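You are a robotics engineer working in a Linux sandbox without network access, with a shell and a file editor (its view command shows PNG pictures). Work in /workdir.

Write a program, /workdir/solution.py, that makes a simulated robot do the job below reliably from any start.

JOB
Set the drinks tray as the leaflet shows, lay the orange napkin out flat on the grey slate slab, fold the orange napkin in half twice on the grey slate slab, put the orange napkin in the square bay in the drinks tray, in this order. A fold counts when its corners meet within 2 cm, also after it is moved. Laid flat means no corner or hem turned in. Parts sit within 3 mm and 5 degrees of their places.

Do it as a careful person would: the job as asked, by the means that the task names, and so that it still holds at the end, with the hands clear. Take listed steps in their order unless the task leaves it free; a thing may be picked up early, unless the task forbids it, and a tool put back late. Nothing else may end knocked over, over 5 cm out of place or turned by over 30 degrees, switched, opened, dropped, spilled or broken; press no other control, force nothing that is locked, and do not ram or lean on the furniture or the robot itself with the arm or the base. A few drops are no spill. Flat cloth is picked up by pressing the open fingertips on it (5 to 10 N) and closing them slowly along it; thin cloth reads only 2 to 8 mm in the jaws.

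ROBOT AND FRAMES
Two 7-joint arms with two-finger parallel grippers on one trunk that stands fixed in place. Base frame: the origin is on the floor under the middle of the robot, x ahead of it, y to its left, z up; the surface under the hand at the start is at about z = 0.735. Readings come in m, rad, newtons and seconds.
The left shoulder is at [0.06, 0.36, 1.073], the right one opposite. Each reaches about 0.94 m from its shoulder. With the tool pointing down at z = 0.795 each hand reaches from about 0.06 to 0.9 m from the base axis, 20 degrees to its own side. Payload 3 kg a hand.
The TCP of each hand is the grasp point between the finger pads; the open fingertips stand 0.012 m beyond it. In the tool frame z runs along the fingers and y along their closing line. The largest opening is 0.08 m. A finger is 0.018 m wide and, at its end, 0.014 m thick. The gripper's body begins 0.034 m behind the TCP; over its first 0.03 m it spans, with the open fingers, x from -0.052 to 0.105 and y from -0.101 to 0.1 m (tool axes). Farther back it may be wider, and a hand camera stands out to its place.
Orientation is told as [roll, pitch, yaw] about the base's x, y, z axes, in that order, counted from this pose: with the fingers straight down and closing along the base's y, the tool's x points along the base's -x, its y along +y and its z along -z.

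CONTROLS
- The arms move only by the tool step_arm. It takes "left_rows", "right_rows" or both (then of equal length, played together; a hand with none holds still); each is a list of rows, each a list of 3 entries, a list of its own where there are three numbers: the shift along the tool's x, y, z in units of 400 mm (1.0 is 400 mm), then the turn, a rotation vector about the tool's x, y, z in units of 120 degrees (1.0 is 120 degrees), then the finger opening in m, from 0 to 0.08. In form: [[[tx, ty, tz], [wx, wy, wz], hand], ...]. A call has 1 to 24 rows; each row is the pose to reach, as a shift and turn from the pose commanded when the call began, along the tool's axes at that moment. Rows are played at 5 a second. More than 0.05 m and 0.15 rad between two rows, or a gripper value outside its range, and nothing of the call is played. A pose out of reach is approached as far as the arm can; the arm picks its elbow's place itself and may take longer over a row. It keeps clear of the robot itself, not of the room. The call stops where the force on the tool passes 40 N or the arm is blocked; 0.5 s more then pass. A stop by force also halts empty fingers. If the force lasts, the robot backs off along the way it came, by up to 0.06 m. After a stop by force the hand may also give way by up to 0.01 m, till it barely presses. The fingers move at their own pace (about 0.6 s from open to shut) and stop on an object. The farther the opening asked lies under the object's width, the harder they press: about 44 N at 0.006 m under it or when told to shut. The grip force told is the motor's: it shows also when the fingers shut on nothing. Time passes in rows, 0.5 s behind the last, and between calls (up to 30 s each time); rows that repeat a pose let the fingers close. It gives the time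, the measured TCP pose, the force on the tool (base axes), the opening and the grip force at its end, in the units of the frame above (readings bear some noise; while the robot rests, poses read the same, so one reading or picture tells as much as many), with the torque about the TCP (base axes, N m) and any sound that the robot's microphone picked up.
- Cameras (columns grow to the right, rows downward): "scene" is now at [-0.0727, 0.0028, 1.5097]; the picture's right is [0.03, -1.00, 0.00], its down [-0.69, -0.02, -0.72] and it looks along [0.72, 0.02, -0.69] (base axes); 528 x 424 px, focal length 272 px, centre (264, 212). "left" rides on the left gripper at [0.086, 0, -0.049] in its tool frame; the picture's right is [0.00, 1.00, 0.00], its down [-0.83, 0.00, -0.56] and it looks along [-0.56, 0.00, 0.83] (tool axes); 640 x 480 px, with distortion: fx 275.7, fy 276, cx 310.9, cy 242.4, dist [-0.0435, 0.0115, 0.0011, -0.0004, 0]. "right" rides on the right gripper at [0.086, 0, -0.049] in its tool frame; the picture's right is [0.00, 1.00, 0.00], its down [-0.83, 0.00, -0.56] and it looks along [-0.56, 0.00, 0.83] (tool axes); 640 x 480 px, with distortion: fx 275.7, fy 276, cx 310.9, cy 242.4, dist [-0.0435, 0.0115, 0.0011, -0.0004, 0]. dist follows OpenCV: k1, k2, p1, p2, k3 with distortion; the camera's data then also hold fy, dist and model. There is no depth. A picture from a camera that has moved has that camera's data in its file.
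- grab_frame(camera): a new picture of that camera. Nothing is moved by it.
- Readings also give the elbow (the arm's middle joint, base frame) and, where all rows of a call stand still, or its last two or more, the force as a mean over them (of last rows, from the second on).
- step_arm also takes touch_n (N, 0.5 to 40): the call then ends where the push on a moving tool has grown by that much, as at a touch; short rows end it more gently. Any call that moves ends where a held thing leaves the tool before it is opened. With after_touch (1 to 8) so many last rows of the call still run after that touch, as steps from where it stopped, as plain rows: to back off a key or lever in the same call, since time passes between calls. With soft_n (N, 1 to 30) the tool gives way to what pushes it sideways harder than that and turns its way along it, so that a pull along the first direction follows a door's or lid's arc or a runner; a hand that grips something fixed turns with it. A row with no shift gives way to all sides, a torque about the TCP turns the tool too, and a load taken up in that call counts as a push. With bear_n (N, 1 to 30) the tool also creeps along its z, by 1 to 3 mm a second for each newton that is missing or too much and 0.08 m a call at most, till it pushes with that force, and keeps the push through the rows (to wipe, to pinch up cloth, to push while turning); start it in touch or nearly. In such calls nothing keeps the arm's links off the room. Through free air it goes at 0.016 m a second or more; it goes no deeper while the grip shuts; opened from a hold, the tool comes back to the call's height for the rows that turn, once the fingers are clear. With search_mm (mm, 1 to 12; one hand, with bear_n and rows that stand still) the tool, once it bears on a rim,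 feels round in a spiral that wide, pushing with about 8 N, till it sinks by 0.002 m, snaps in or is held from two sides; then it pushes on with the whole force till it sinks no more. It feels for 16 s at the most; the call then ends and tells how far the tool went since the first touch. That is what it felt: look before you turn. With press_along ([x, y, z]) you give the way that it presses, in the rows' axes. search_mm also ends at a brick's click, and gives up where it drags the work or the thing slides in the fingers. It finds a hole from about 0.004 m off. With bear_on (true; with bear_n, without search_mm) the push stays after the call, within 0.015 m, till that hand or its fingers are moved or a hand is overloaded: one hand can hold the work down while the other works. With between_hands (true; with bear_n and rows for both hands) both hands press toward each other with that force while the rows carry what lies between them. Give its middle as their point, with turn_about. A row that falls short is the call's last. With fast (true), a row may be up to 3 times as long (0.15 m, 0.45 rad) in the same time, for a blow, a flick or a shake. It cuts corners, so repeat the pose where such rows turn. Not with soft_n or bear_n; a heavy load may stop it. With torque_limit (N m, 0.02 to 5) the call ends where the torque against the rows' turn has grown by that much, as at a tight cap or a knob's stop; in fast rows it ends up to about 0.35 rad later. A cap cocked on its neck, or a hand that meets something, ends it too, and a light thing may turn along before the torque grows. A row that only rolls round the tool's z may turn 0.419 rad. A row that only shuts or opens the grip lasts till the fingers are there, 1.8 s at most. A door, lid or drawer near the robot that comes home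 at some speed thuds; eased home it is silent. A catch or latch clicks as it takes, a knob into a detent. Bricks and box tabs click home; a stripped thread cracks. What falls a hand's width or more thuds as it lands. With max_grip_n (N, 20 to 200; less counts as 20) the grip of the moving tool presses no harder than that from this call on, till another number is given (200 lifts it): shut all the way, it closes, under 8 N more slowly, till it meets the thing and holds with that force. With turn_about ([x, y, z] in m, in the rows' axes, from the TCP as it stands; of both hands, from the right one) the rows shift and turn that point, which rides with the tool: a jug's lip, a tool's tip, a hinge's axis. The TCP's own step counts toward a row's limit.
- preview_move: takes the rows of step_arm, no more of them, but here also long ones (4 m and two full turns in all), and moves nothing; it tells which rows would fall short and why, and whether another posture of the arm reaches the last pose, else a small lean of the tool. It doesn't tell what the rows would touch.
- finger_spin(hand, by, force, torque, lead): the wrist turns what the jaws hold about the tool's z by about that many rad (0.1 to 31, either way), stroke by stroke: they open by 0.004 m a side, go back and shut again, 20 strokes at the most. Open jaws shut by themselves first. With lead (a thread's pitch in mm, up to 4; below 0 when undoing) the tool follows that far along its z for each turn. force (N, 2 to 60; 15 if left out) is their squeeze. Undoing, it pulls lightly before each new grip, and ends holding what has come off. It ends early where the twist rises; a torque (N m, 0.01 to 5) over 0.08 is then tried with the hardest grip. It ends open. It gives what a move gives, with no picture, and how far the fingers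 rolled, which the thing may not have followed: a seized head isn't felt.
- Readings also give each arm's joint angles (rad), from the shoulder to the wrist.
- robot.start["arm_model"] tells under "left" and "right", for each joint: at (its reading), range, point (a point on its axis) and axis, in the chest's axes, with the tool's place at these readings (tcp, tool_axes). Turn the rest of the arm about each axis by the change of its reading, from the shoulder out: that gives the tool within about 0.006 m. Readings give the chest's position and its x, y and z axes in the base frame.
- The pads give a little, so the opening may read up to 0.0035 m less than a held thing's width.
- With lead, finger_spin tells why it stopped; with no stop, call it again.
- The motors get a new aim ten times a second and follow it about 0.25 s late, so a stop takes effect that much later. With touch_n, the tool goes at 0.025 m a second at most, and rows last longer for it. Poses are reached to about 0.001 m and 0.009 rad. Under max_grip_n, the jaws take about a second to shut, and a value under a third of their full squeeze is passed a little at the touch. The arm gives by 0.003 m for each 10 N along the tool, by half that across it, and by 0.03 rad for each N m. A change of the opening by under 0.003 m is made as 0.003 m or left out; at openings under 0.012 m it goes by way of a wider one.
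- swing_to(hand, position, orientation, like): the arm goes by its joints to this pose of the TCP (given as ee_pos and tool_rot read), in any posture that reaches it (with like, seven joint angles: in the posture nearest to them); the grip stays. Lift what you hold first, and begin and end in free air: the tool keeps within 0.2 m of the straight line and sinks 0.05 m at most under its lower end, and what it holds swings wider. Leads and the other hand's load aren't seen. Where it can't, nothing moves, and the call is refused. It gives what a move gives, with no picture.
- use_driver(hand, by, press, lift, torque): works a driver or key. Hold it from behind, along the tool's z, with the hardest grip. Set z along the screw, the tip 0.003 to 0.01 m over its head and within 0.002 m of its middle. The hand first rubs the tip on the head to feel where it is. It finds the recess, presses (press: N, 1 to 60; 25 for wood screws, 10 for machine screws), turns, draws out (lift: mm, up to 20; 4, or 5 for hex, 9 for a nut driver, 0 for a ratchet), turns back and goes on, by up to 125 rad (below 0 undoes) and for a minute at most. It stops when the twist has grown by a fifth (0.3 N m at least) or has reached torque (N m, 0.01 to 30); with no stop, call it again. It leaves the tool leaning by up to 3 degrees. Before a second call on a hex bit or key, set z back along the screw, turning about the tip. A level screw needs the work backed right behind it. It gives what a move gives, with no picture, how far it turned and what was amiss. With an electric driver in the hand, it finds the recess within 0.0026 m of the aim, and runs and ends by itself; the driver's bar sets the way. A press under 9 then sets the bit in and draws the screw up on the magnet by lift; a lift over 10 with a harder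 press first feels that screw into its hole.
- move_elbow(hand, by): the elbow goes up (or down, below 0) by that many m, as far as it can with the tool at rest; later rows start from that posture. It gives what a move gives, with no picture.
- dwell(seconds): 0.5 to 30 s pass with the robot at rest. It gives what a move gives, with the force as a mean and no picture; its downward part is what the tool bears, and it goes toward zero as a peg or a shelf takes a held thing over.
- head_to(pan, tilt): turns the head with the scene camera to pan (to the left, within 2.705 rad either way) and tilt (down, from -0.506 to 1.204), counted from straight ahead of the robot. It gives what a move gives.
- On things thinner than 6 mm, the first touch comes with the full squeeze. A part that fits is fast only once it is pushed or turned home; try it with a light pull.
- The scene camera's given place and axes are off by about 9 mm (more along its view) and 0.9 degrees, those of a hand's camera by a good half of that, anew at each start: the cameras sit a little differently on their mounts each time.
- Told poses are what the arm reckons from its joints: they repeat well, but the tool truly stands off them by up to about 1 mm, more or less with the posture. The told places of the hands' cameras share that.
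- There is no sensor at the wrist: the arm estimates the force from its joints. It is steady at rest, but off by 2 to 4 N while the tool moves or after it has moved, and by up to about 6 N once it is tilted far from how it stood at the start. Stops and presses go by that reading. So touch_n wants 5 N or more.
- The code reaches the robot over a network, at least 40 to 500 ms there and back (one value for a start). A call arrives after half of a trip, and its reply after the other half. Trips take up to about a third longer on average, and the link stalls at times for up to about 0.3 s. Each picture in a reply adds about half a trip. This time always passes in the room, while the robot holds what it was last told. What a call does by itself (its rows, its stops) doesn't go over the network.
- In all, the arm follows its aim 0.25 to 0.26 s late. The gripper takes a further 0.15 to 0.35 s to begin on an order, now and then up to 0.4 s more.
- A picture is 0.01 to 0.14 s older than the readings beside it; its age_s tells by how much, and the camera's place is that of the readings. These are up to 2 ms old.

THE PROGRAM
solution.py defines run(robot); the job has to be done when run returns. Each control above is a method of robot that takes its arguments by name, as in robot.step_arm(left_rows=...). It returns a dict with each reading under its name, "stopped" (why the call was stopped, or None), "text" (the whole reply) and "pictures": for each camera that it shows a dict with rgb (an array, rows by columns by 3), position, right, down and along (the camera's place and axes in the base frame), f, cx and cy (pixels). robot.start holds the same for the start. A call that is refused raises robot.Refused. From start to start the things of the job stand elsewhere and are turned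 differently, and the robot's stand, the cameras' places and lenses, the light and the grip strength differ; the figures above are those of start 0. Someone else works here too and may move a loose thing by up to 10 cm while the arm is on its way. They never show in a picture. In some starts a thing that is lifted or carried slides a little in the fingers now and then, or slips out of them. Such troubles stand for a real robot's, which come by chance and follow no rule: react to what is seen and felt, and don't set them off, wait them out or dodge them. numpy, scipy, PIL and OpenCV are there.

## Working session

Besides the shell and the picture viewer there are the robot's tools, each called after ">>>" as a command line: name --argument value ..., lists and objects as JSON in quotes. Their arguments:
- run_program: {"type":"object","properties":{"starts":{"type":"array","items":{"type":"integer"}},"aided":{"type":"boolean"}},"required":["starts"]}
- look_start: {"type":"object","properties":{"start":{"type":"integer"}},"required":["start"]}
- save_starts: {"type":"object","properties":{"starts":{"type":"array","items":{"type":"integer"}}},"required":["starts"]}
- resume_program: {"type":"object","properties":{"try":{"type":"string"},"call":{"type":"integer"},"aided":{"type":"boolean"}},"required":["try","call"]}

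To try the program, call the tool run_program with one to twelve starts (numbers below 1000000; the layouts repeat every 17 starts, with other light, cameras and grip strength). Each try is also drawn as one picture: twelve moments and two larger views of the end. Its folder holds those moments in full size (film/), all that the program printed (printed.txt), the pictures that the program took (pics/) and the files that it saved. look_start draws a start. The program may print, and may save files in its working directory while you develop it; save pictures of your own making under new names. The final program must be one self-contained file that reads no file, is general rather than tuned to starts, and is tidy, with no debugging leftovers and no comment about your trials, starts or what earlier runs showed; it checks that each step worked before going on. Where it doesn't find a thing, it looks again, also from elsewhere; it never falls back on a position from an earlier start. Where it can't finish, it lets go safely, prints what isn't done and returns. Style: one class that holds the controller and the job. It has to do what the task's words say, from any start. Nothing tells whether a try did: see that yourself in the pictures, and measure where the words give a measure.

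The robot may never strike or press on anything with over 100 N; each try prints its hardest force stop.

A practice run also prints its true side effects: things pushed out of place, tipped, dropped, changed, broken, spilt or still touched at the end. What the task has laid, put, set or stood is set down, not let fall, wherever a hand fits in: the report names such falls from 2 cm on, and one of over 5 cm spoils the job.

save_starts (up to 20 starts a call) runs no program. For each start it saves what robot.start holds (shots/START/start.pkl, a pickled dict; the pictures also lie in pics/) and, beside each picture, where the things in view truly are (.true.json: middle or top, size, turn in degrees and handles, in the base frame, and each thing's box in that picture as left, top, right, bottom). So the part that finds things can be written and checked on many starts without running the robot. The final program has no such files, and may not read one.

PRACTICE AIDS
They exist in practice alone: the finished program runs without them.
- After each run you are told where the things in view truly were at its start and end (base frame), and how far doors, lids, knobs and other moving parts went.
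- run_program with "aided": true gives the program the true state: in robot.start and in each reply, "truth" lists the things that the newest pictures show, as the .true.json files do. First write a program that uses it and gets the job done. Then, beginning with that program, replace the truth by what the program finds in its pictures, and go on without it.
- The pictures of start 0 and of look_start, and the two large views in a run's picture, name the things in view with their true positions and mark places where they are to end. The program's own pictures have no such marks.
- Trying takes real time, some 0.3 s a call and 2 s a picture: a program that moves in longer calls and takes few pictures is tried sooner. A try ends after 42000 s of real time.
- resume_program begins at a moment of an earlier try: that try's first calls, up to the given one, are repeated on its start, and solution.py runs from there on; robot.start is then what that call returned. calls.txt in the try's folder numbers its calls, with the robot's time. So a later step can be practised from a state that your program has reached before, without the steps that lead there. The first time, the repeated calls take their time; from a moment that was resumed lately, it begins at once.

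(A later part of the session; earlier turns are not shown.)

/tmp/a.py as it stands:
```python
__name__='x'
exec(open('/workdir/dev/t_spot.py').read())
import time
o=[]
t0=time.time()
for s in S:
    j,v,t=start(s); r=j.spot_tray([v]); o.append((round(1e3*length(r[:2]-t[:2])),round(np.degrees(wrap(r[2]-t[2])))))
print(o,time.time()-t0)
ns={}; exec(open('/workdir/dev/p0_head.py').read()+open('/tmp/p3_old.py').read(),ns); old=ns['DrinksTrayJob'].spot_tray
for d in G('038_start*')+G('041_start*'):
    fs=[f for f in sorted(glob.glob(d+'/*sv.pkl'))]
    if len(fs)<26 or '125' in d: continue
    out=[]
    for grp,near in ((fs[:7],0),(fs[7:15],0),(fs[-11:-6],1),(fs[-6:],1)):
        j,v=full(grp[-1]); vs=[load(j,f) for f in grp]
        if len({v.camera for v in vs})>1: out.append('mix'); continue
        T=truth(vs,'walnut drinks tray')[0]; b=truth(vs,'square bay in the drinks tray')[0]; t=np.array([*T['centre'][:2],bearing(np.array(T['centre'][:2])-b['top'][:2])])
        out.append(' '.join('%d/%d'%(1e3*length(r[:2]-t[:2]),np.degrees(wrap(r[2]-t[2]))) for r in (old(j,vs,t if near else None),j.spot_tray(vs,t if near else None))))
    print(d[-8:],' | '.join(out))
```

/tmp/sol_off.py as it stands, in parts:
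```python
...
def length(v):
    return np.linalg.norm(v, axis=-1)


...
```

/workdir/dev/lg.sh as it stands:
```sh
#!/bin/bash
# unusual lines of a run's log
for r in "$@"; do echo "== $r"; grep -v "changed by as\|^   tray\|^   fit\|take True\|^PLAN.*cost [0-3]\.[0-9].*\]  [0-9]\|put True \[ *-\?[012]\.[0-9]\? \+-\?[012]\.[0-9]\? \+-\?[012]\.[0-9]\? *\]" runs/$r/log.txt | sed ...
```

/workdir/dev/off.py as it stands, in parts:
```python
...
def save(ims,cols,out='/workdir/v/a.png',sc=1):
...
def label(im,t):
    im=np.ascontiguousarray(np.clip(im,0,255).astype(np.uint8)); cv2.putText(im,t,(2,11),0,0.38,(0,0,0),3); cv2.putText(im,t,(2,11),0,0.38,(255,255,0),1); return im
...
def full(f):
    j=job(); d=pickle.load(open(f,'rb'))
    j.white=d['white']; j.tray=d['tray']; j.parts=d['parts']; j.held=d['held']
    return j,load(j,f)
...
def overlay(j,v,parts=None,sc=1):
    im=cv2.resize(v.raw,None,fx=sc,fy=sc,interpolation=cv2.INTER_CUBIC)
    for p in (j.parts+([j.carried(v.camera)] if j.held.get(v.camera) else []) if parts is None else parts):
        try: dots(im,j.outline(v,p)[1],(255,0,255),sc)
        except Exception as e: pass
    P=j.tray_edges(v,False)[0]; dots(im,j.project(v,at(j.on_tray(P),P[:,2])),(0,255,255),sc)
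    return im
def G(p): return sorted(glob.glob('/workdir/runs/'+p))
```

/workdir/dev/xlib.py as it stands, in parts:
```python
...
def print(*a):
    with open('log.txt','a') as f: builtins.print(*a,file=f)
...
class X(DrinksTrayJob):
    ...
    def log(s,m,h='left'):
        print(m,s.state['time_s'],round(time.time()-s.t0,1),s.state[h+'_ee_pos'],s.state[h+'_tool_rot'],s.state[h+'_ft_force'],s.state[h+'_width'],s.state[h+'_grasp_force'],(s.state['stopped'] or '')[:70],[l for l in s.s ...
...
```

```bash
cd /workdir; W=230 dev/lg.sh 041_start122 | head -50
```

```text
== 041_start122
SURVEY 70.2 [ 0.795  -0.0423 -1.5087] pot(0.82,-0.30)0.84 lid(0.56,-0.26)0.59 gla(0.63,0.11)0.77 gla(0.57,-0.00)0.73 gla(0.61,-0.16)0.67 gla(0.54,-0.11)0.66 gla(0.65,-0.31)0.64 gla(0.63,-0.07)0.62 dec(0.93,-0.33)0.46 sto(0.73,-0.2
SLID 24 stopper [ 2.4269  0.     -0.8053] [-1.2 -0.8  0.5]
  !right [ 0.1  0.6 -3.6] 132.2 134.4 [0.8424, -0.0748, 0.8888] [0.007, 0.265, -3.131] [-0.5, -1.9, 5.2] 0.029 20.1  []
SITS 26 stopper False [-1.6 -0.7  0.7]
SITS 28 stopper True [-2.2 -0.5  0.7]
 take False 155.1 154.6 [0.8166, -0.3018, 0.8119] [0.005, -0.044, 0.92] [-0.1, 0.7, -0.2] 0.072 0.1  []
SWING right True [ 0.38 -0.56  1.03] True [-0.59 -0.48  0.03  2.67  0.02  0.95 -0.8 ] [-0.  0. -0.] None
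SWING left True [0.38 0.56 1.03] True [-0.59 -0.48  0.04  2.66  0.02  0.96 -0.8 ] [ 0. -0.  0.] None
SURVEY 213.2 [ 0.7948 -0.0422 -1.5085] dec(0.84,-0.08)0.00 sto(0.84,-0.08)0.00 pot(0.83,-0.37)0.74 lid(0.56,-0.26)0.61 gla(0.64,0.11)0.78 gla(0.61,-0.16)0.70 gla(0.57,-0.00)0.69 gla(0.63,-0.07)0.66 gla(0.65,-0.31)0.64 gla(0.54,-0.
SLID 54 glass [ 2.0883  0.     -0.8917] [-0.6  1.4  0.9]
SITS 55 glass False [-0.6  1.6  1.1]
SITS 57 glass True [-0.9  1.8  1.1]
  !right [-2.5  3.1 -4.3] 388.9 405.5 [0.8, -0.2029, 0.8004] [-0.009, -0.033, 0.915] [-2.1, -2.2, 6.2] 0.0371 20.1  []
  !right [-6.3 -2.6 -4. ] 412.2 441.9 [0.7963, -0.2085, 0.7958] [-0.016, -0.035, 0.937] [2.5, -1.3, 7.7] 0.0356 21.0  []
 put True [-8.2  3.   1.1] 415.5 447.3 [0.7958, -0.2083, 0.8315] [-0.009, -0.035, 0.937] [-0.6, -0.3, -0.9] 0.0456 0.0  []
SITS 75 glass False [-8.2  3.   1.1]
SITS 77 glass False [-8.1  2.9  1.1]
SWING left True [0.38 0.56 1.03] True [-0.59 -0.48  0.04  2.66  0.02  0.95 -0.8 ] [0. 0. 0.] None
TUMBLED 91 glass [ 0.805  -0.2064  0.753 ] [ 0.8731 -0.0165  0.4872] q 0.61 v 0.94 [ 0.4  1.4 -1.2] tilt 61 56 3
SURVEY 491.1 [ 0.7949 -0.0424 -1.5088] dec(0.84,-0.08)0.00 sto(0.84,-0.08)0.00 pot(0.75,-0.08)0.00 lid(0.75,-0.08)0.00 gla(0.87,-0.14)0.00 gla(0.87,-0.20)0.00 gla(0.80,-0.15)0.00 gla(0.64,0.11)0.79 gla(0.63,-0.07)0.64 rin(0.73,-0.
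PLAN glass right cost 4.1 [  5.   0. -30.] [ 0.6274 -0.0684  0.735 ] [ 0.805 -0.204  0.744]  491.1
SLID 95 glass [-3.8059  0.     -2.6299] [ 0.6  0.2 -0.2]
  !right [ 3.1  1.1 29.7] 517.0 548.4 [0.8073, -0.2029, 0.813] [0.002, 0.182, -0.524] [-0.2, 0.9, 5.4] 0.0331 18.6 row 2 (right hand): the force on the tool passed its limit  []
  !right [-1.5 -3.8 -1.3] 533.8 582.7 [0.8058, -0.2067, 0.8117] [0.002, 0.185, -0.515] [-0.6, 0.0, 7.7] 0.0331 17.9  []
  !right [-4.9 -0.3 -1. ] 556.3 631.0 [0.8005, -0.204, 0.8102] [-0.001, 0.192, -0.548] [-4.5, -2.3, 7.0] 0.0331 17.9  []
  !right [-3.4 -5.   0.7] 578.8 674.2 [0.8014, -0.2087, 0.8112] [-0.005, 0.187, -0.534] [0.5, 3.0, 5.2] 0.0331 18.1  []
 put False [-20.8  10.3  -2.9] 578.8 674.9 [0.8014, -0.2087, 0.8112] [-0.005, 0.187, -0.534] [0.5, 3.0, 5.2] 0.0331 18.1  []
 put True [-6.5  1.   0.1] 589.7 687.6 [0.6286, -0.0681, 0.8137] [-0.009, 0.188, 0.003] [0.6, -0.2, -0.3] 0.0451 0.0  []
SWING left True [0.38 0.56 1.03] True [-0.59 -0.48  0.03  2.66  0.02  0.96 -0.8 ] [-0.  0. -0.] None
TUMBLED 115 glass [ 0.799  -0.2064  0.764 ] [0.7536 0.0618 0.6544] q 0.73 v 0.92 [-0.8  1.2  0.6] tilt 49 50 3
SURVEY 659.7 [ 0.7951 -0.0424 -1.5078] dec(0.84,-0.08)0.00 sto(0.84,-0.08)0.00 pot(0.75,-0.08)0.00 lid(0.75,-0.08)0.00 gla(0.87,-0.14)0.00 gla(0.87,-0.20)0.00 gla(0.80,-0.15)0.00 gla(0.64,0.11)0.77 gla(0.63,-0.07)0.67 rin(0.73,-0.
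PLAN glass right cost 4.5 [ 25. -45. -82.] [ 0.6346 -0.0674  0.735 ] [ 0.8053 -0.2041  0.744 ]  659.7
  !right [ 5.9  1.3 30.6] 684.5 780.6 [0.8121, -0.2024, 0.8175] [0.021, 0.443, -1.431] [0.1, -0.4, 3.7] 0.0334 17.5 row 2 (right hand): the force on the tool passed its limit  []
  !right [-1.7  1.  -0.5] 701.5 818.5 [0.8104, -0.2014, 0.817] [0.021, 0.441, -1.449] [-1.5, -2.6, 8.5] 0.0334 17.2  []
  !right [-3.1 -5.1 -0.1] 724.1 866.9 [0.8068, -0.2086, 0.8174] [0.028, 0.438, -1.434] [1.5, -0.9, 6.9] 0.0334 17.0  []
  !right [-3.2 -3.2 -0.6] 747.1 910.4 [0.8068, -0.2062, 0.8167] [0.024, 0.438, -1.452] [0.8, -2.0, 5.6] 0.0334 17.1  []
 put False [-13.1   0.4  -1.9] 747.1 911.4 [0.8068, -0.2062, 0.8167] [0.024, 0.438, -1.452] [0.8, -2.0, 5.6] 0.0334 17.1  []
 put True [-5.4 12.8  0.1] 757.5 923.1 [0.6363, -0.0671, 0.8175] [-0.001, 0.442, -0.785] [1.2, 0.5, -0.5] 0.0454 0.0  []
SWING left True [0.38 0.56 1.03] True [-0.59 -0.48  0.04  2.66  0.02  0.96 -0.8 ] [ 0.  0. -0.] None
TUMBLED 139 glass [ 0.805  -0.2065  0.753 ] [0.8773 0.0408 0.4781] q 0.65 v 0.93 [-0.1  0.8 -0.7] tilt 61 60 3
SURVEY 827.6 [ 0.795  -0.0425 -1.5083] dec(0.84,-0.08)0.00 sto(0.84,-0.08)0.00 pot(0.75,-0.08)0.00 lid(0.75,-0.08)0.00 gla(0.87,-0.14)0.00 gla(0.87,-0.20)0.00 gla(0.80,-0.15)0.00 gla(0.64,0.11)0.77 gla(0.64,-0.08)0.62 rin(0.73,-0.
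PLAN glass right cost 6.2 [  7.   0. -22.] [0.6353 0.1085 0.735 ] [ 0.8052 -0.2042  0.744 ]  827.6
SLID 143 glass [-4.1535  0.     -3.0178] [ 0.1 -0.4 -0. ]
  !right [3.8 1.3 5.2] 852.8 1018.7 [0.8093, -0.2033, 0.8126] [0.0, 0.218, -0.394] [-0.7, -0.5, 4.5] 0.0342 19.8 row 3 (right hand): the force on the tool passed its limit  []
  !right [ 0.6  1.7 -0.2] 872.2 1055.7 [0.8108, -0.2024, 0.8124] [0.011, 0.223, -0.393] [-2.2, -0.3, 6.6] 0.0341 19.2  ['right: row 3 (row 3: the arm is stretched; short by 0.0 m and 0.0 rad)']
  !right [ 0.2 -0.5  7.4] 876.7 1063.5 [0.806, -0.2049, 0.8128] [0.0, 0.245, -0.394] [-1.4, -0.3, 7.6] 0.0341 19.1  ['right: row 1 (row 1: the arm is stretched; short by 0.008 m and 0.0 rad)']
  !right [ 1.2  4.  -1.1] 895.0 1096.4 [0.809, -0.2005, 0.8121] [0.009, 0.23, -0.394] [-1.0, -2.0, 6.6] 0.0341 18.7  ['right: row 3 (row 3: the arm is stretched; short by 0.0 m and 0.0 rad)']
  !right [0.3 0.2 7.4] 899.9 1105.8 [0.806, -0.2041, 0.8128] [-0.002, 0.239, -0.389] [-0.8, -0.9, 8.1] 0.0341 19.2  ['right: row 1 (row 1: the arm is stretched; short by 0.008 m and 0.0 rad)']
  !right [ 0.8  3.5 -1.4] 918.4 1141.2 [0.8089, -0.2001, 0.8119] [0.005, 0.23, -0.398] [-0.8, -1.0, 6.6] 0.0339 18.7  ['right: row 3 (row 3: the arm is stretched; short by 0.0 m and 0.0 rad)']
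```

```bash
cd /workdir; sed -i "s#ns={}; exec(open('/workdir/dev/p0_head.py').read()+open('/tmp/p3_old.py').read(),ns)#ns={}; exec(open('/workdir/dev/p0_head.py').read()+open('/workdir/dev/p1_motion.py').read()+open('/tmp/p3_old.py').read(),ns)#; s/^for s in S:/for s in S[:0]:/" /tmp/a.py; head -5 dev/p1_motion.py; grep -n "^class" dev/p*.py; time python3 /tmp/a.py
```

```text
class DrinksTrayJob:
    def __init__(self, robot):
        self.robot = robot
        self.state = dict(robot.start)
        self.opening = {hand: 0.08 for hand in HANDS}
dev/p0_head.py:110:class Unfinished(Exception):
dev/p0_head.py:114:class Mishap(Exception):
dev/p1_motion.py:1:class DrinksTrayJob:
[] 1.1920928955078125e-06
_start82 6/1 6/1 | 2/0 2/0 | mix | mix
_start83 6/0 6/0 | 5/-1 5/-1 | mix | mix
_start84 5/2 5/2 | 6/-1 6/-1 | mix | mix
_start85 12/2 7/2 | 1/0 1/0 | mix | mix
_start86 8/0 15/-1 | 4/0 12/0 | mix | mix
_start87 7/0 3/0 | 6/1 4/0 | mix | mix
_start88 4/0 6/0 | 11/0 16/-1 | mix | mix
_start89 5/0 5/0 | 7/-1 13/-1 | mix | mix
_start90 11/1 5/0 | 1/0 1/0 | mix | mix
_start91 5/0 5/0 | 0/0 0/0 | mix | mix
_start92 3/0 3/0 | 8/0 5/0 | mix | mix
_start93 10/0 10/0 | 2/0 5/-2 | mix | mix
start118 10/0 9/-1 | 12/0 15/0 | mix | mix
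start119 10/0 10/0 | 12/2 9/0 | mix | mix
start120 1/0 5/0 | 4/-1 4/-1 | mix | mix
start121 13/0 13/0 | 12/0 9/0 | mix | mix
start122 6/2 9/2 | 4/-1 4/-1 | mix | 7/-2 7/0
start123 3/0 3/0 | 13/0 21/-1 | mix | mix
start124 8/1 3/0 | 5/0 5/0 | mix | mix
start126 8/0 8/0 | 5/0 5/0 | mix | mix
start127 5/0 5/0 | 156/-90 16/0 | mix | mix
start128 13/0 13/0 | 3/0 3/0 | mix | mix
start129 6/0 6/0 | 12/-2 14/1 | mix | mix
real	1m20.333s
user	1m19.763s
sys	0m0.404s
```

```bash
cd /workdir; grep -n "" runs/041_start122/log.txt | sed -n '/^[0-9]*:SITS 57/,/SITS 77/p' | cut -c1-200 | tail -22; ls runs/041_start122 | sed -n 66,80p | tr '\n' ' '
```

```text
142:   fit 72 glass [-0.6  0.4 -0. ] [0. 0. 0.] q 0.25 err [ 3.1  2.7 -3.9]
143:   fit 72 glass [3.5 4.6 3.4] [-3.5 -4.6 -0.3] q 0.38 err [ 5.5  4.7 -0.6]
144:   fit 72 glass [1.2 1.6 4.2] [ 1.3  1.7 -0.1] q 0.41 err [5.5 4.7 0.3]
145:   fit 72 glass [-0.6 -0.7  5.2] [ 5.6  7.2 -0.8] q 0.41 err [5.7 4.9 0.9]
146:   fit 73 glass [-0.5  0.4 -0. ] [ 0. -0.  0.] q 0.34 err [ 3.2  3.  -4.6]
147:   fit 73 glass [1.  1.4 3.4] [-1.4 -1.8 -0. ] q 0.45 err [ 4.1  3.2 -1.3]
148:   fit 73 glass [-2.9 -3.8  5.9] [ 2.5  3.2 -0.1] q 0.38 err [2.  0.4 1.2]
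149:   fit 73 glass [-0.  -0.   4.2] [-2.4 -3.1 -0.1] q 0.34 err [ 2.6  1.1 -0.4]
150:   tray 73 [ 0.  -0.2 -0.1] [0.9]
151:  !right [ 0.5  0.3 14.4] 394.5 413.1 [0.8026, -0.2059, 0.7998] [-0.002, -0.038, 0.913] [-0.1, 0.2, -0.1] 0.0371 19.2 stopped in row 6 (right hand): the force on the tool changed by as muc []
152:  !right [-6.3 -2.6 -4. ] 412.2 441.9 [0.7963, -0.2085, 0.7958] [-0.016, -0.035, 0.937] [2.5, -1.3, 7.7] 0.0356 21.0  []
153:   fit 74 glass [-0.4  0.3 -0. ] [0. 0. 0.] q 0.26 err [ 2.6  3.  -9.5]
154:   fit 74 glass [-0.2 -0.3 -3.6] [ 2.7  3.7 -0.2] q 0.24 err [  4.2   4.1 -13.2]
155:   fit 74 glass [6.1 8.5 7.7] [ -7.7 -10.4  -1.5] q 0.31 err [ 5.5  6.2 -2.5]
156:   fit 74 glass [-1.6 -1.9 11.8] [-4.  -5.5 -0.4] q 0.44 err [-0.4 -1.8  2.2]
157: put True [-8.2  3.   1.1] 415.5 447.3 [0.7958, -0.2083, 0.8315] [-0.009, -0.035, 0.937] [-0.6, -0.3, -0.9] 0.0456 0.0  []
158:   fit 75 glass [ 3.4 -2.5  0. ] [0. 0. 0.] q 0.39 err [-4.8  0.6  1.1]
159:SITS 75 glass False [-8.2  3.   1.1]
160:   tray 77 [ 0.1 -0.1 -0. ] [0.94 0.87]
161:   fit 77 glass [-2.  -2.1  0. ] [0. 0. 0.] q 0.33 err [-10.2   0.9   1.1]
162:   fit 77 glass [3.9 3.4 0. ] [0. 0. 0.] q 0.41 err [-4.3  6.4  1.1]
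163:SITS 77 glass False [-8.1  2.9  1.1]
066pglass.pkl 067pglass.pkl 068tglass.pkl 069tglass.pkl 070tglass.pkl 071pglass.pkl 072pglass.pkl 073pglass.pkl 074pglass.pkl 075pglass.pkl 076pglass.pkl 077pglass.pkl 078sv.pkl 079sv.pkl 080sv.pkl 
```

```bash
cd /workdir; sed -n 124,142p runs/041_start122/log.txt | cut -c1-200; cat > /tmp/a.py <<'E'
exec(open('/workdir/dev/off.py').read())
ims=[]
for n in (69,70,71,72,74,75):
    f=G(f'041_start122/{n:03d}*.pkl')[0]
    j,v=full(f); im=overlay(j,v,sc=2); ims.append(label(im[400:960,320:920],f[-14:]))
    p,a=v.tool
    print(n,v.gap,[(t['centre'],t.get('tilt')) for t in v.truth if 'glass' in t['name'] and length(np.array(t['centre'])-p)<.06],p)
save(ims,3,sc=0.85)
E
python3 /tmp/a.py | cut -c1-300
```

```text
   fit 66 glass [-1.9 -3.2  2.1] [ 2.1  3.6 -0.1] q 0.67 err [0.  1.  2.1]
   fit 66 glass [-1.2 -2.   1. ] [ 0.8  1.3 -0. ] q 0.73 err [0.1 1.2 1. ]
   tray 66 [-0.4  0.3  2.3] [0.83]
  !right [0.6 0.5 5.3] 348.7 352.4 [0.8024, -0.1483, 0.7917] [-0.002, -0.131, 1.046] [-0.9, 0.1, 0.5] 0.038 20.8 stopped in row 8 (right hand): the force on the tool changed by as muc []
 put True [-0.7  1.7  1.1] 351.1 354.4 [0.8022, -0.1496, 0.8312] [-0.002, -0.131, 1.046] [-0.4, 0.1, -2.4] 0.0449 0.0  []
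   fit 67 glass [-0.4 -0.7  0. ] [0. 0. 0.] q 0.87 err [-1.1  1.   1.1]
PLAN glass right cost 1.1 [-2. 68. 53.] [ 0.5388 -0.1101  0.735 ] [ 0.8047 -0.2042  0.744 ]  351.1
   fit 68 glass [0.4 1.1 0. ] [0. 0. 0.] q 0.80 err [-0.8  1.   0.1]
   fit 69 glass [0.7 1.2 0. ] [0. 0. 0.] q 0.66 err [-0.   2.2  0.1]
   fit 70 glass [1.1 2.8 0. ] [0. 0. 0.] q 0.57 err [2.1 5.  0.1]
 take True 364.3 369.0 [0.5391, -0.1079, 0.7824] [-0.005, -0.037, 1.182] [-0.4, -0.9, -0.3] 0.0377 20.9  []
   fit 71 glass [-0.4  0.3 -0. ] [0. 0. 0.] q 0.52 err [2.8 4.6 0.3]
   fit 71 glass [-3.4 -4.4  0.8] [ 2.3  3.  -0.1] q 0.54 err [0.9 1.3 1.1]
   fit 71 glass [-2.7 -3.5  0.8] [ 0.2  0.3 -0. ] q 0.48 err [0.6 1.  1.1]
   fit 71 glass [-1.3 -1.7  0.5] [-6.6 -8.6 -1. ] q 0.63 err [-1.3 -1.5  0.3]
   tray 71 [0.1 0.4 0. ] [0.9]
  !right [ 0.4  0.1 19.3] 371.6 377.3 [0.8025, -0.206, 0.8047] [-0.004, -0.035, 0.914] [0.5, -0.1, 1.7] 0.0377 20.8 stopped in row 4 (right hand): the force on the tool changed by as muc []
  !right [-2.5  3.1 -4.3] 388.9 405.5 [0.8, -0.2029, 0.8004] [-0.009, -0.033, 0.915] [-2.1, -2.2, 6.2] 0.0371 20.1  []
   fit 72 glass [-0.6  0.4 -0. ] [0. 0. 0.] q 0.25 err [ 3.1  2.7 -3.9]
69 0.0529 [([0.54, -0.11, 0.762], 0)] [ 0.5395 -0.109   0.7827]
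70 0.0377 [([0.539, -0.11, 0.762], 1)] [ 0.5391 -0.1079  0.7824]
71 0.0377 [([0.802, -0.21, 0.803], 2)] [ 0.8025 -0.2079  0.8236]
72 0.0371 [([0.799, -0.203, 0.784], 1)] [ 0.8    -0.2029  0.8004]
74 0.0356 [([0.796, -0.209, 0.785], 2)] [ 0.7963 -0.2085  0.7958]
75 0.0456 [] [ 0.7958 -0.2083  0.8315]
```

View /workdir/v/a.png

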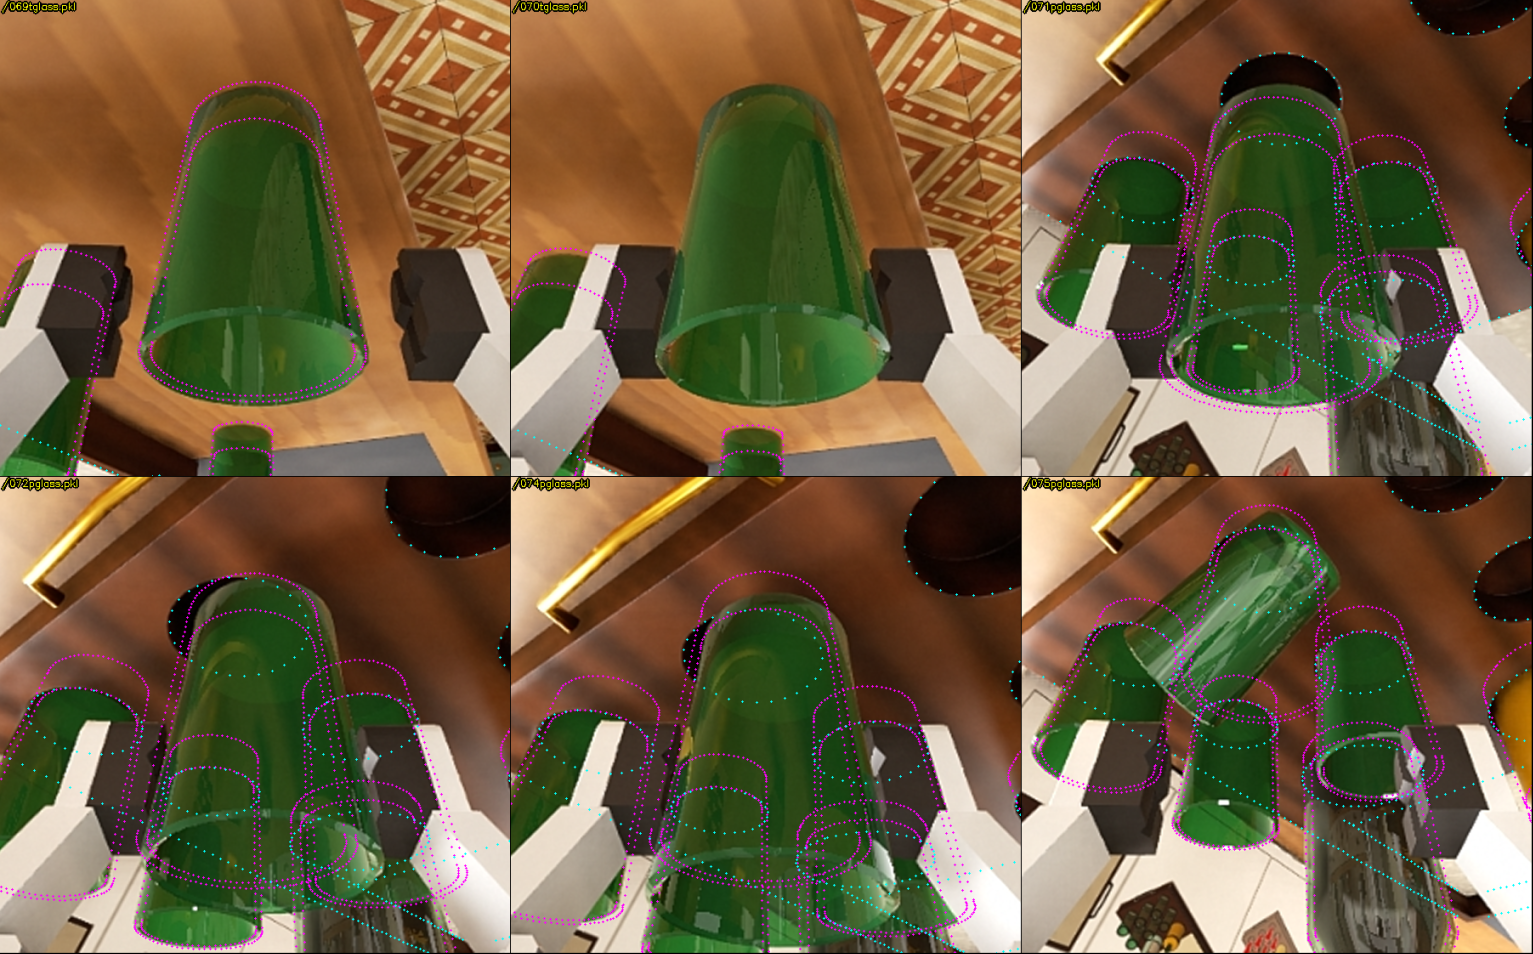

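```bash
cd /workdir; cat > dev/t_take.py <<'E'
import re,glob,sys,numpy as np
np.set_printoptions(precision=1,suppress=True,linewidth=200)
R={}
for f in sorted(sum([glob.glob(f'/workdir/runs/{p}*/log.txt') for p in sys.argv[1:]],[])):
    L=open(f).read().split('\n')
    for i,l in enumerate(L):
        if l.startswith(' take True'):
            fits=[x for x in L[i-4:i] if x.startswith('   fit')][-3:]
            if len(fits)<3 or 'None' in ''.join(fits): continue
            kind=fits[0].split()[2]; yaw=float(re.findall(r'\[([^\]]*)\]',l)[1].split(',')[2])
            E=np.array([np.array(re.findall(r'\[([^\]]*)\]',x)[-1].split(),float)[:2] for x in fits]); q=[float(re.search(r'q (\S+)',x)[1]) for x in fits]
            M=np.array([[np.cos(yaw),np.sin(yaw)],[-np.sin(yaw),np.cos(yaw)]])
            k=next((k for k in range(i+1,len(L)) if L[k].startswith(' put')),i)
            seg=L[i+1:k]; se=sum(x.startswith('  !') and 'stopped' not in x and 'reach' not in x and 'row' not in x for x in seg); sl=sum(x.startswith('SLID') for x in seg)
            R.setdefault(kind,[]).append((f.split('/')[-2],E@M.T,q,se,sl,L[k][:32]))
for kind,r in R.items():
    E=np.array([x[1] for x in r]); print(kind,len(r),'mean',E.mean(0).tolist() and E.mean(0).ravel(),'sd',E.std(0).ravel(),'max',np.abs(E).max(0).ravel(),'searches',sum(x[3]>0 for x in r),'slid',sum(x[4]>0 for x in r))
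    for x in r:
        if x[3]>0 or np.abs(x[1]).max()>2.8: print('   ',x[0],x[1].ravel(),x[2],x[3],x[4],x[5])
E
python3 dev/t_take.py 035 037 038 041 | cut -c1-200 | head -90
```

```text
decanter 39 mean [0.3 0.  0.6 0.1 0.7 0.1] sd [1.  0.9 0.9 0.8 1.  0.8] max [2.5 2.2 2.8 1.7 2.5 1.9] searches 1 slid 2
    037_start65 [ 1.4 -0.3  1.6  0.2  1.  -0.2] [0.73, 0.66, 0.69] 1 0  put True [-0.4  0.5  1. ] 116.5
stopper 39 mean [0.6 0.4 0.8 0.4 1.1 0.3] sd [0.8 0.8 1.1 0.8 1.1 0.9] max [2.3 2.2 2.9 2.1 3.2 1.8] searches 27 slid 15
    035_start52 [0.8 0.8 1.4 1.1 2.3 0.5] [0.95, 0.7, 0.58] 1 2  put True [-0.1 -0.7  0.7] 293.9
    035_start57 [ 1.4 -0.2  1.9 -0.3  2.8 -0.2] [0.94, 0.51, 0.73] 1 1  put True [-0.9 -0.2  0.7] 142.7
    035_start63 [ 0.3 -0.1  1.3 -0.5  0.9 -1.3] [0.86, 0.49, 0.49] 1 0  put True [ 0.6 -0.9  0.7] 137.8
    035_start64 [-0.2  1.3 -1.4  1.4 -1.3  1.2] [1.0, 0.93, 0.89] 1 0  put True [-1.5 -0.8  0.7] 138.5
    037_start65 [1.2 0.4 1.4 0.3 1.4 0.8] [0.97, 0.88, 0.88] 1 0  put True [-1.2  0.9  0.7] 157.1
    037_start66 [1.5 0.4 2.1 0.4 2.  0.6] [1.0, 0.8, 0.67] 1 1  put True [-0.9 -0.3 -0.3] 142.5
    037_start67 [ 0.2 -0.5  0.1 -0.4  0.2  0.4] [1.0, 0.91, 0.92] 1 1  put True [ 1.  -0.5  0.7] 283.6
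    037_start68 [ 0.9 -0.1  0.8  0.2  0.9  0.2] [0.99, 0.94, 0.86] 1 0  put True [-0.1  0.8  0.7] 145.7
    037_start70 [1.1 0.1 1.  0.2 2.  0.9] [1.0, 0.99, 0.91] 1 0  put True [-0.4  1.   0.7] 155.8
    037_start74 [ 2.1 -0.7  2.8 -0.7  2.4 -1. ] [0.97, 0.81, 0.81] 1 0  put True [-0.8  1.9 -0.3] 147.4
    037_start80 [0.6 1.5 1.2 1.7 1.7 1. ] [0.96, 0.67, 0.67] 1 2  put True [-1.8 -1.2  0.7] 146.3
    037_start81 [ 1.3  0.   1.9  0.2  1.3 -0.1] [1.0, 0.89, 0.88] 1 0  put True [0.  0.6 0.7] 142.0 13
    038_start83 [1.8 1.7 2.7 1.6 2.8 1.6] [1.0, 0.69, 0.72] 0 0  put True [-0.2  0.1  1.7] 124.8
    038_start84 [ 0.3  0.3  0.2  0.3 -0.5  0.8] [1.0, 0.96, 0.93] 1 0  put True [0.9 0.1 0.7] 297.0 32
    038_start86 [ 1.3 -0.8  1.9 -0.4  1.8 -1.3] [0.89, 0.71, 0.57] 1 0  put True [-1.9 -0.9  0.7] 149.5
    038_start87 [-0.3  0.4 -0.6  0.7  0.   1.3] [0.99, 0.88, 0.82] 1 0  put True [-1.3 -0.7  0.7] 147.4
    038_start88 [1.  2.2 1.6 2.1 2.5 1.7] [1.0, 0.65, 0.57] 1 1  put True [-1.1 -1.7  0.7] 144.1
    038_start89 [ 0.3 -0.4  0.3 -0.3  0.2 -0.6] [1.0, 0.97, 0.83] 1 0  put True [-0.7  1.4  0.7] 140.9
    038_start90 [1.7 0.9 1.7 1.  1.8 0.4] [0.99, 0.96, 0.91] 1 0  put True [-0.7 -1.2  0.7] 146.9
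    038_start91 [ 1.  -0.1  1.1  0.2  1.8 -0. ] [0.99, 0.73, 0.71] 1 0  put True [-0.6  1.1  0.7] 149.3
    041_start118 [ 1.2 -1.2  1.7 -0.9  1.6 -0.9] [1.0, 0.82, 0.8] 1 1  put True [-0.6  0.6  0.7] 248.1
    041_start119 [0.5 0.9 0.6 0.6 1.  1. ] [1.0, 1.0, 0.93] 1 1  put True [-0.9  0.3  0.7] 143.1
    041_start120 [0.8 1.5 1.5 1.6 1.5 0.7] [0.93, 0.86, 0.68] 1 0  put True [-0.4  0.1  0.7] 157.9
    041_start121 [ 0.7 -0.7  0.5 -0.4  1.1  0.4] [1.0, 0.95, 0.8] 1 0  put True [-0.3  0.9  0.7] 148.2
    041_start122 [2.3 0.8 2.9 1.  3.2 0.8] [0.94, 0.49, 0.72] 1 1  put True [-1.6 -0.7  0.7] 135.3
    041_start123 [-0.4  0.7 -0.1  0.7  0.8  0.8] [1.0, 0.92, 0.81] 1 1  put True [-0.5  0.  -0.3] 146.2
    041_start124 [ 0.8 -0.5  1.  -0.6  1.  -1. ] [1.0, 0.99, 0.93] 1 1  put True [-0.4  1.1  0.7] 139.8
    041_start129 [0.6 1.6 1.4 1.6 1.8 1.2] [0.86, 0.98, 0.86] 1 1  put True [-1.5 -1.   0.7] 136.7
pot 52 mean [-0.   0.3  0.1  0.3  0.2  0.3] sd [1.  0.8 1.  0.7 0.9 0.7] max [2.4 1.7 2.4 1.7 2.4 1.8] searches 0 slid 13
lid 46 mean [0.4 0.2 0.5 0.3 0.6 0.2] sd [1.  0.9 1.  0.8 1.  0.8] max [2.4 2.  2.4 2.  2.9 1.5] searches 0 slid 10
    041_start128 [2.  1.3 2.4 1.3 2.9 1.3] [0.98, 0.91, 0.83] 0 0  put True [0.  2.6 1.6] 350.9 36
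glass 247 mean [0.8 0.3 1.5 0.3 1.7 0.3] sd [1.  0.8 1.1 0.8 1.2 0.8] max [4.4 2.4 5.5 2.2 5.9 2.3] searches 17 slid 48
    035_start51 [1.2 2.2 2.3 2.2 2.9 1.4] [0.84, 0.82, 0.73] 0 0  put True [ 2.9 -0.7  1.1] 444.3
    035_start53 [ 3.6 -1.5  4.6 -1.5  4.6 -1.7] [0.83, 0.82, 0.72] 0 0  put True [ 0.1 -2.4  1.1] 382.6
    035_start53 [1.8 1.  2.6 0.8 3.1 0.9] [0.91, 0.85, 0.81] 0 0  put True [-2.  -1.3  1.1] 433.4
    035_start53 [ 2.6 -1.1  3.2 -1.2  3.4 -1.1] [0.79, 0.82, 0.78] 0 0  put True [ 0.  -1.8  1.1] 479.1
    035_start58 [ 2.7 -0.2  3.9 -0.3  3.8 -1. ] [0.65, 0.77, 0.65] 0 0  put True [2.2 1.8 1.1] 223.4 23
    035_start58 [ 2.6 -0.7  3.4 -0.6  3.6  0. ] [0.77, 0.76, 0.65] 0 0  put True [2.2 1.9 1.1] 257.2 28
    035_start58 [ 2.4 -0.7  2.9 -0.3  3.  -0.6] [0.63, 0.75, 0.66] 0 0  put True [1.6 1.5 1.1] 289.9 33
    035_start58 [ 1.7 -0.3  2.7 -0.3  3.3 -0.6] [0.69, 0.8, 0.7] 0 0  put True [2.1 0.9 1.1] 349.4 40
    035_start58 [ 1.6 -0.1  2.3 -0.2  3.3  0.3] [0.77, 0.78, 0.66] 0 0  put True [1.7 1.3 1.1] 374.9 43
    035_start60 [2.4 0.2 3.5 0.1 3.2 0.2] [0.8, 0.66, 0.71] 0 0  put False [ 2.3 55.7  1.1] 366.
    035_start60 [1.5 0.4 2.1 0.1 3.  0.2] [0.77, 0.75, 0.63] 0 0  put True [ 1.  -0.   1.1] 545.8
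    035_start63 [ 0.5 -1.1  1.5 -1.   4.9 -0.8] [0.78, 0.65, 0.49] 1 1  put True [ 2.  -1.   1.1] 294.2
    035_start64 [ 3.7 -0.4  4.5  0.1  4.4  0. ] [0.93, 0.54, 0.72] 0 0  put True [1.9 0.9 1.1] 244.0 27
    035_start64 [ 1.4 -0.3  3.1  0.   3.4  0.5] [0.89, 0.63, 0.63] 0 0  put True [ 1.5 -2.1  1.1] 284.4
    037_start65 [2.3 1.4 3.4 1.5 3.2 0.6] [0.82, 0.62, 0.57] 0 0  put True [0.7 1.6 1.1] 320.6 34
    037_start65 [1.7 0.6 2.3 0.9 3.  0.5] [0.73, 0.77, 0.65] 0 0  put True [-0.   2.   1.1] 390.7
    037_start66 [1.9 0.2 2.6 0.4 3.4 0. ] [0.79, 0.82, 0.77] 0 0  put True [0.  0.8 1.1] 214.9 21
    037_start66 [1.6 0.4 1.9 0.7 3.1 0.5] [0.88, 0.84, 0.75] 0 0  put True [1.3 1.5 1.1] 307.0 34
    037_start67 [ 2.3 -0.5  2.9 -0.5  2.3 -0. ] [0.84, 0.75, 0.7] 0 1  put True [ 0.9 -0.4  1.1] 561.4
    037_start68 [2.  1.3 2.9 1.5 2.6 1.4] [0.86, 0.78, 0.84] 0 0  put True [ 1.8 -0.7  1.1] 342.1
    037_start70 [ 4.4 -1.2  5.5 -0.9  5.9 -0.8] [0.88, 0.62, 0.65] 0 1  put True [ 0.6 -3.4  1.1] 289.6
    037_start70 [ 2.4 -1.5  2.5 -1.2  3.  -1.8] [0.9, 0.85, 0.76] 0 0  put True [-0.5 -1.7  1.1] 415.8
    037_start81 [3.6 0.2 4.5 0.3 5.  0.7] [0.85, 0.68, 0.69] 2 1  put True [1.8 1.1 1.1] 288.6 29
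    037_start81 [1.3 0.7 1.9 0.6 3.  0.2] [0.89, 0.76, 0.77] 0 1  put True [ 0.7 -0.7  1.1] 328.3
    037_start81 [ 1.3  0.4  1.5  0.4  2.9 -0.8] [0.83, 0.74, 0.62] 0 0  put True [1.8 1.1 1.1] 479.3 49
    038_start82 [ 2.7 -1.   3.3 -1.1  3.4 -1.2] [0.77, 0.71, 0.61] 0 1  put True [ 0.9 -0.1  1.1] 210.2
    038_start82 [ 1.9 -0.7  2.5 -0.2  2.9  0. ] [0.76, 0.8, 0.72] 0 0  put True [2.3 0.6 1.1] 320.0 44
    038_start82 [ 2.1 -0.9  2.8 -1.   3.  -1.4] [0.76, 0.74, 0.77] 0 1  put True [ 0.1 -0.7  1.1] 344.9
    038_start82 [ 3.1 -0.5  3.2 -0.3  3.   0.4] [0.63, 0.74, 0.66] 0 0  put True [2.2 0.4 1.1] 368.6 50
    038_start83 [1.8 1.4 3.4 2.  3.3 0.9] [0.82, 0.59, 0.4] 1 2  put True [0.1 2.1 1.1] 287.9 36
    038_start83 [2.3 0.1 2.7 0.1 3.1 1.1] [0.89, 0.85, 0.8] 0 0  put True [-1.8  2.   1.1] 328.6
    038_start83 [1.6 1.4 2.4 1.5 3.2 1.8] [0.85, 0.7, 0.53] 0 0  put True [0.1 2.2 1.1] 356.4 45
    038_start83 [1.8 2.  2.2 1.9 2.9 1.6] [0.82, 0.8, 0.67] 0 0  put True [-0.1  2.1  1.1] 380.9
    038_start83 [1.6 1.3 2.4 1.3 2.9 1.3] [0.82, 0.82, 0.7] 0 0  put True [0.1 2.4 1.1] 407.3 51
    038_start83 [1.  1.4 1.9 1.5 2.8 1.3] [0.8, 0.8, 0.72] 0 0  put True [-0.   2.4  1.1] 429.9
    038_start84 [ 0.8 -0.4  1.9 -0.2  2.3 -0.8] [0.76, 0.65, 0.52] 1 2  put True [ 1.7 -0.7  1.1] 407.5
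    038_start87 [ 3.  -0.6  3.8 -0.5  4.2 -0.4] [0.9, 0.86, 0.78] 0 1  put True [ 1.5 -1.5  1.1] 290.1
    038_start87 [ 2.4 -0.5  2.9 -0.3  2.7 -0.7] [0.8, 0.88, 0.85] 0 0  put True [ 1.1 -1.7  1.1] 370.3
    038_start87 [ 0.4 -0.8  0.7 -0.8 -0.4 -0.8] [0.72, 0.73, 0.71] 1 2  put True [-0.9 -0.4  1.1] 453.9
    038_start88 [-0.  -0.1  1.  -0.1  0.7 -0.1] [0.83, 0.79, 0.68] 1 1  put True [-0.3 -0.3  1.1] 259.7
    038_start90 [ 1.1 -1.1  2.1 -0.6  3.  -0.8] [0.83, 0.84, 0.78] 0 0  put True [-0.4 -1.8  1.1] 441.3
    038_start90 [ 1.7 -0.9  2.7 -0.5  3.1 -0. ] [0.85, 0.85, 0.71] 0 0  put True [-1.1 -1.6  1.1] 469.8
    038_start93 [1.3 0.9 2.2 1.  3.3 1.3] [0.82, 0.76, 0.64] 0 1  put True [-0.6  1.7  1.1] 268.1
    038_start93 [1.5 0.8 2.6 0.4 2.4 1.2] [0.84, 0.64, 0.66] 1 1  put True [-0.3  1.7  1.1] 320.5
    038_start93 [1.6 1.3 2.7 1.9 2.9 1.2] [0.76, 0.73, 0.55] 0 0  put True [0.4 1.4 1.1] 360.4 48
    038_start93 [1.6 0.6 2.2 1.2 3.2 1.1] [0.82, 0.82, 0.44] 0 0  put True [-0.1  1.8  1.1] 445.8
    041_start120 [ 2.2 -0.4  3.1 -0.5  2.8 -0.1] [0.76, 0.81, 0.76] 0 0  put True [1.2 1.  1.1] 234.3 24
    041_start120 [ 2.1 -0.9  3.1 -0.8  2.5 -0.3] [0.84, 0.78, 0.74] 0 0  put True [1.1 1.2 1.1] 381.2 41
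    041_start122 [1.8 1.8 2.5 1.9 2.8 0.8] [0.78, 0.62, 0.59] 0 0  put True [-0.7  1.7  1.1] 351.1
    041_start122 [ 0.6  1.1  2.   0.8  5.4 -0. ] [0.8, 0.66, 0.57] 2 0  put True [-8.2  3.   1.1] 415.5
    041_start122 [-0.4  0.9 -0.3  0.9  0.5  1. ] [0.84, 0.82, 0.76] 3 1  put False [-20.8  10.3  -2.9] 5
    041_start122 [-1.2  0.4 -0.5  0.5  0.6  0.3] [0.9, 0.93, 0.81] 3 0  put False [-13.1   0.4  -1.9] 7
    041_start122 [1.  0.8 2.2 1.7 1.8 1.4] [0.82, 0.73, 0.6] 3 0  put False [-13.4  -0.1  -1.9] 1
    041_start122 [0.6 1.2 0.8 1.2 1.  0.8] [0.84, 0.79, 0.84] 2 1  put False [-10.7  -9.3  -0.9] 1
    041_start122 [0.8 0.8 1.1 1.3 1.4 2.3] [0.75, 0.69, 0.63] 3 1  put False [-11.  -13.8  -1.9] 1
```

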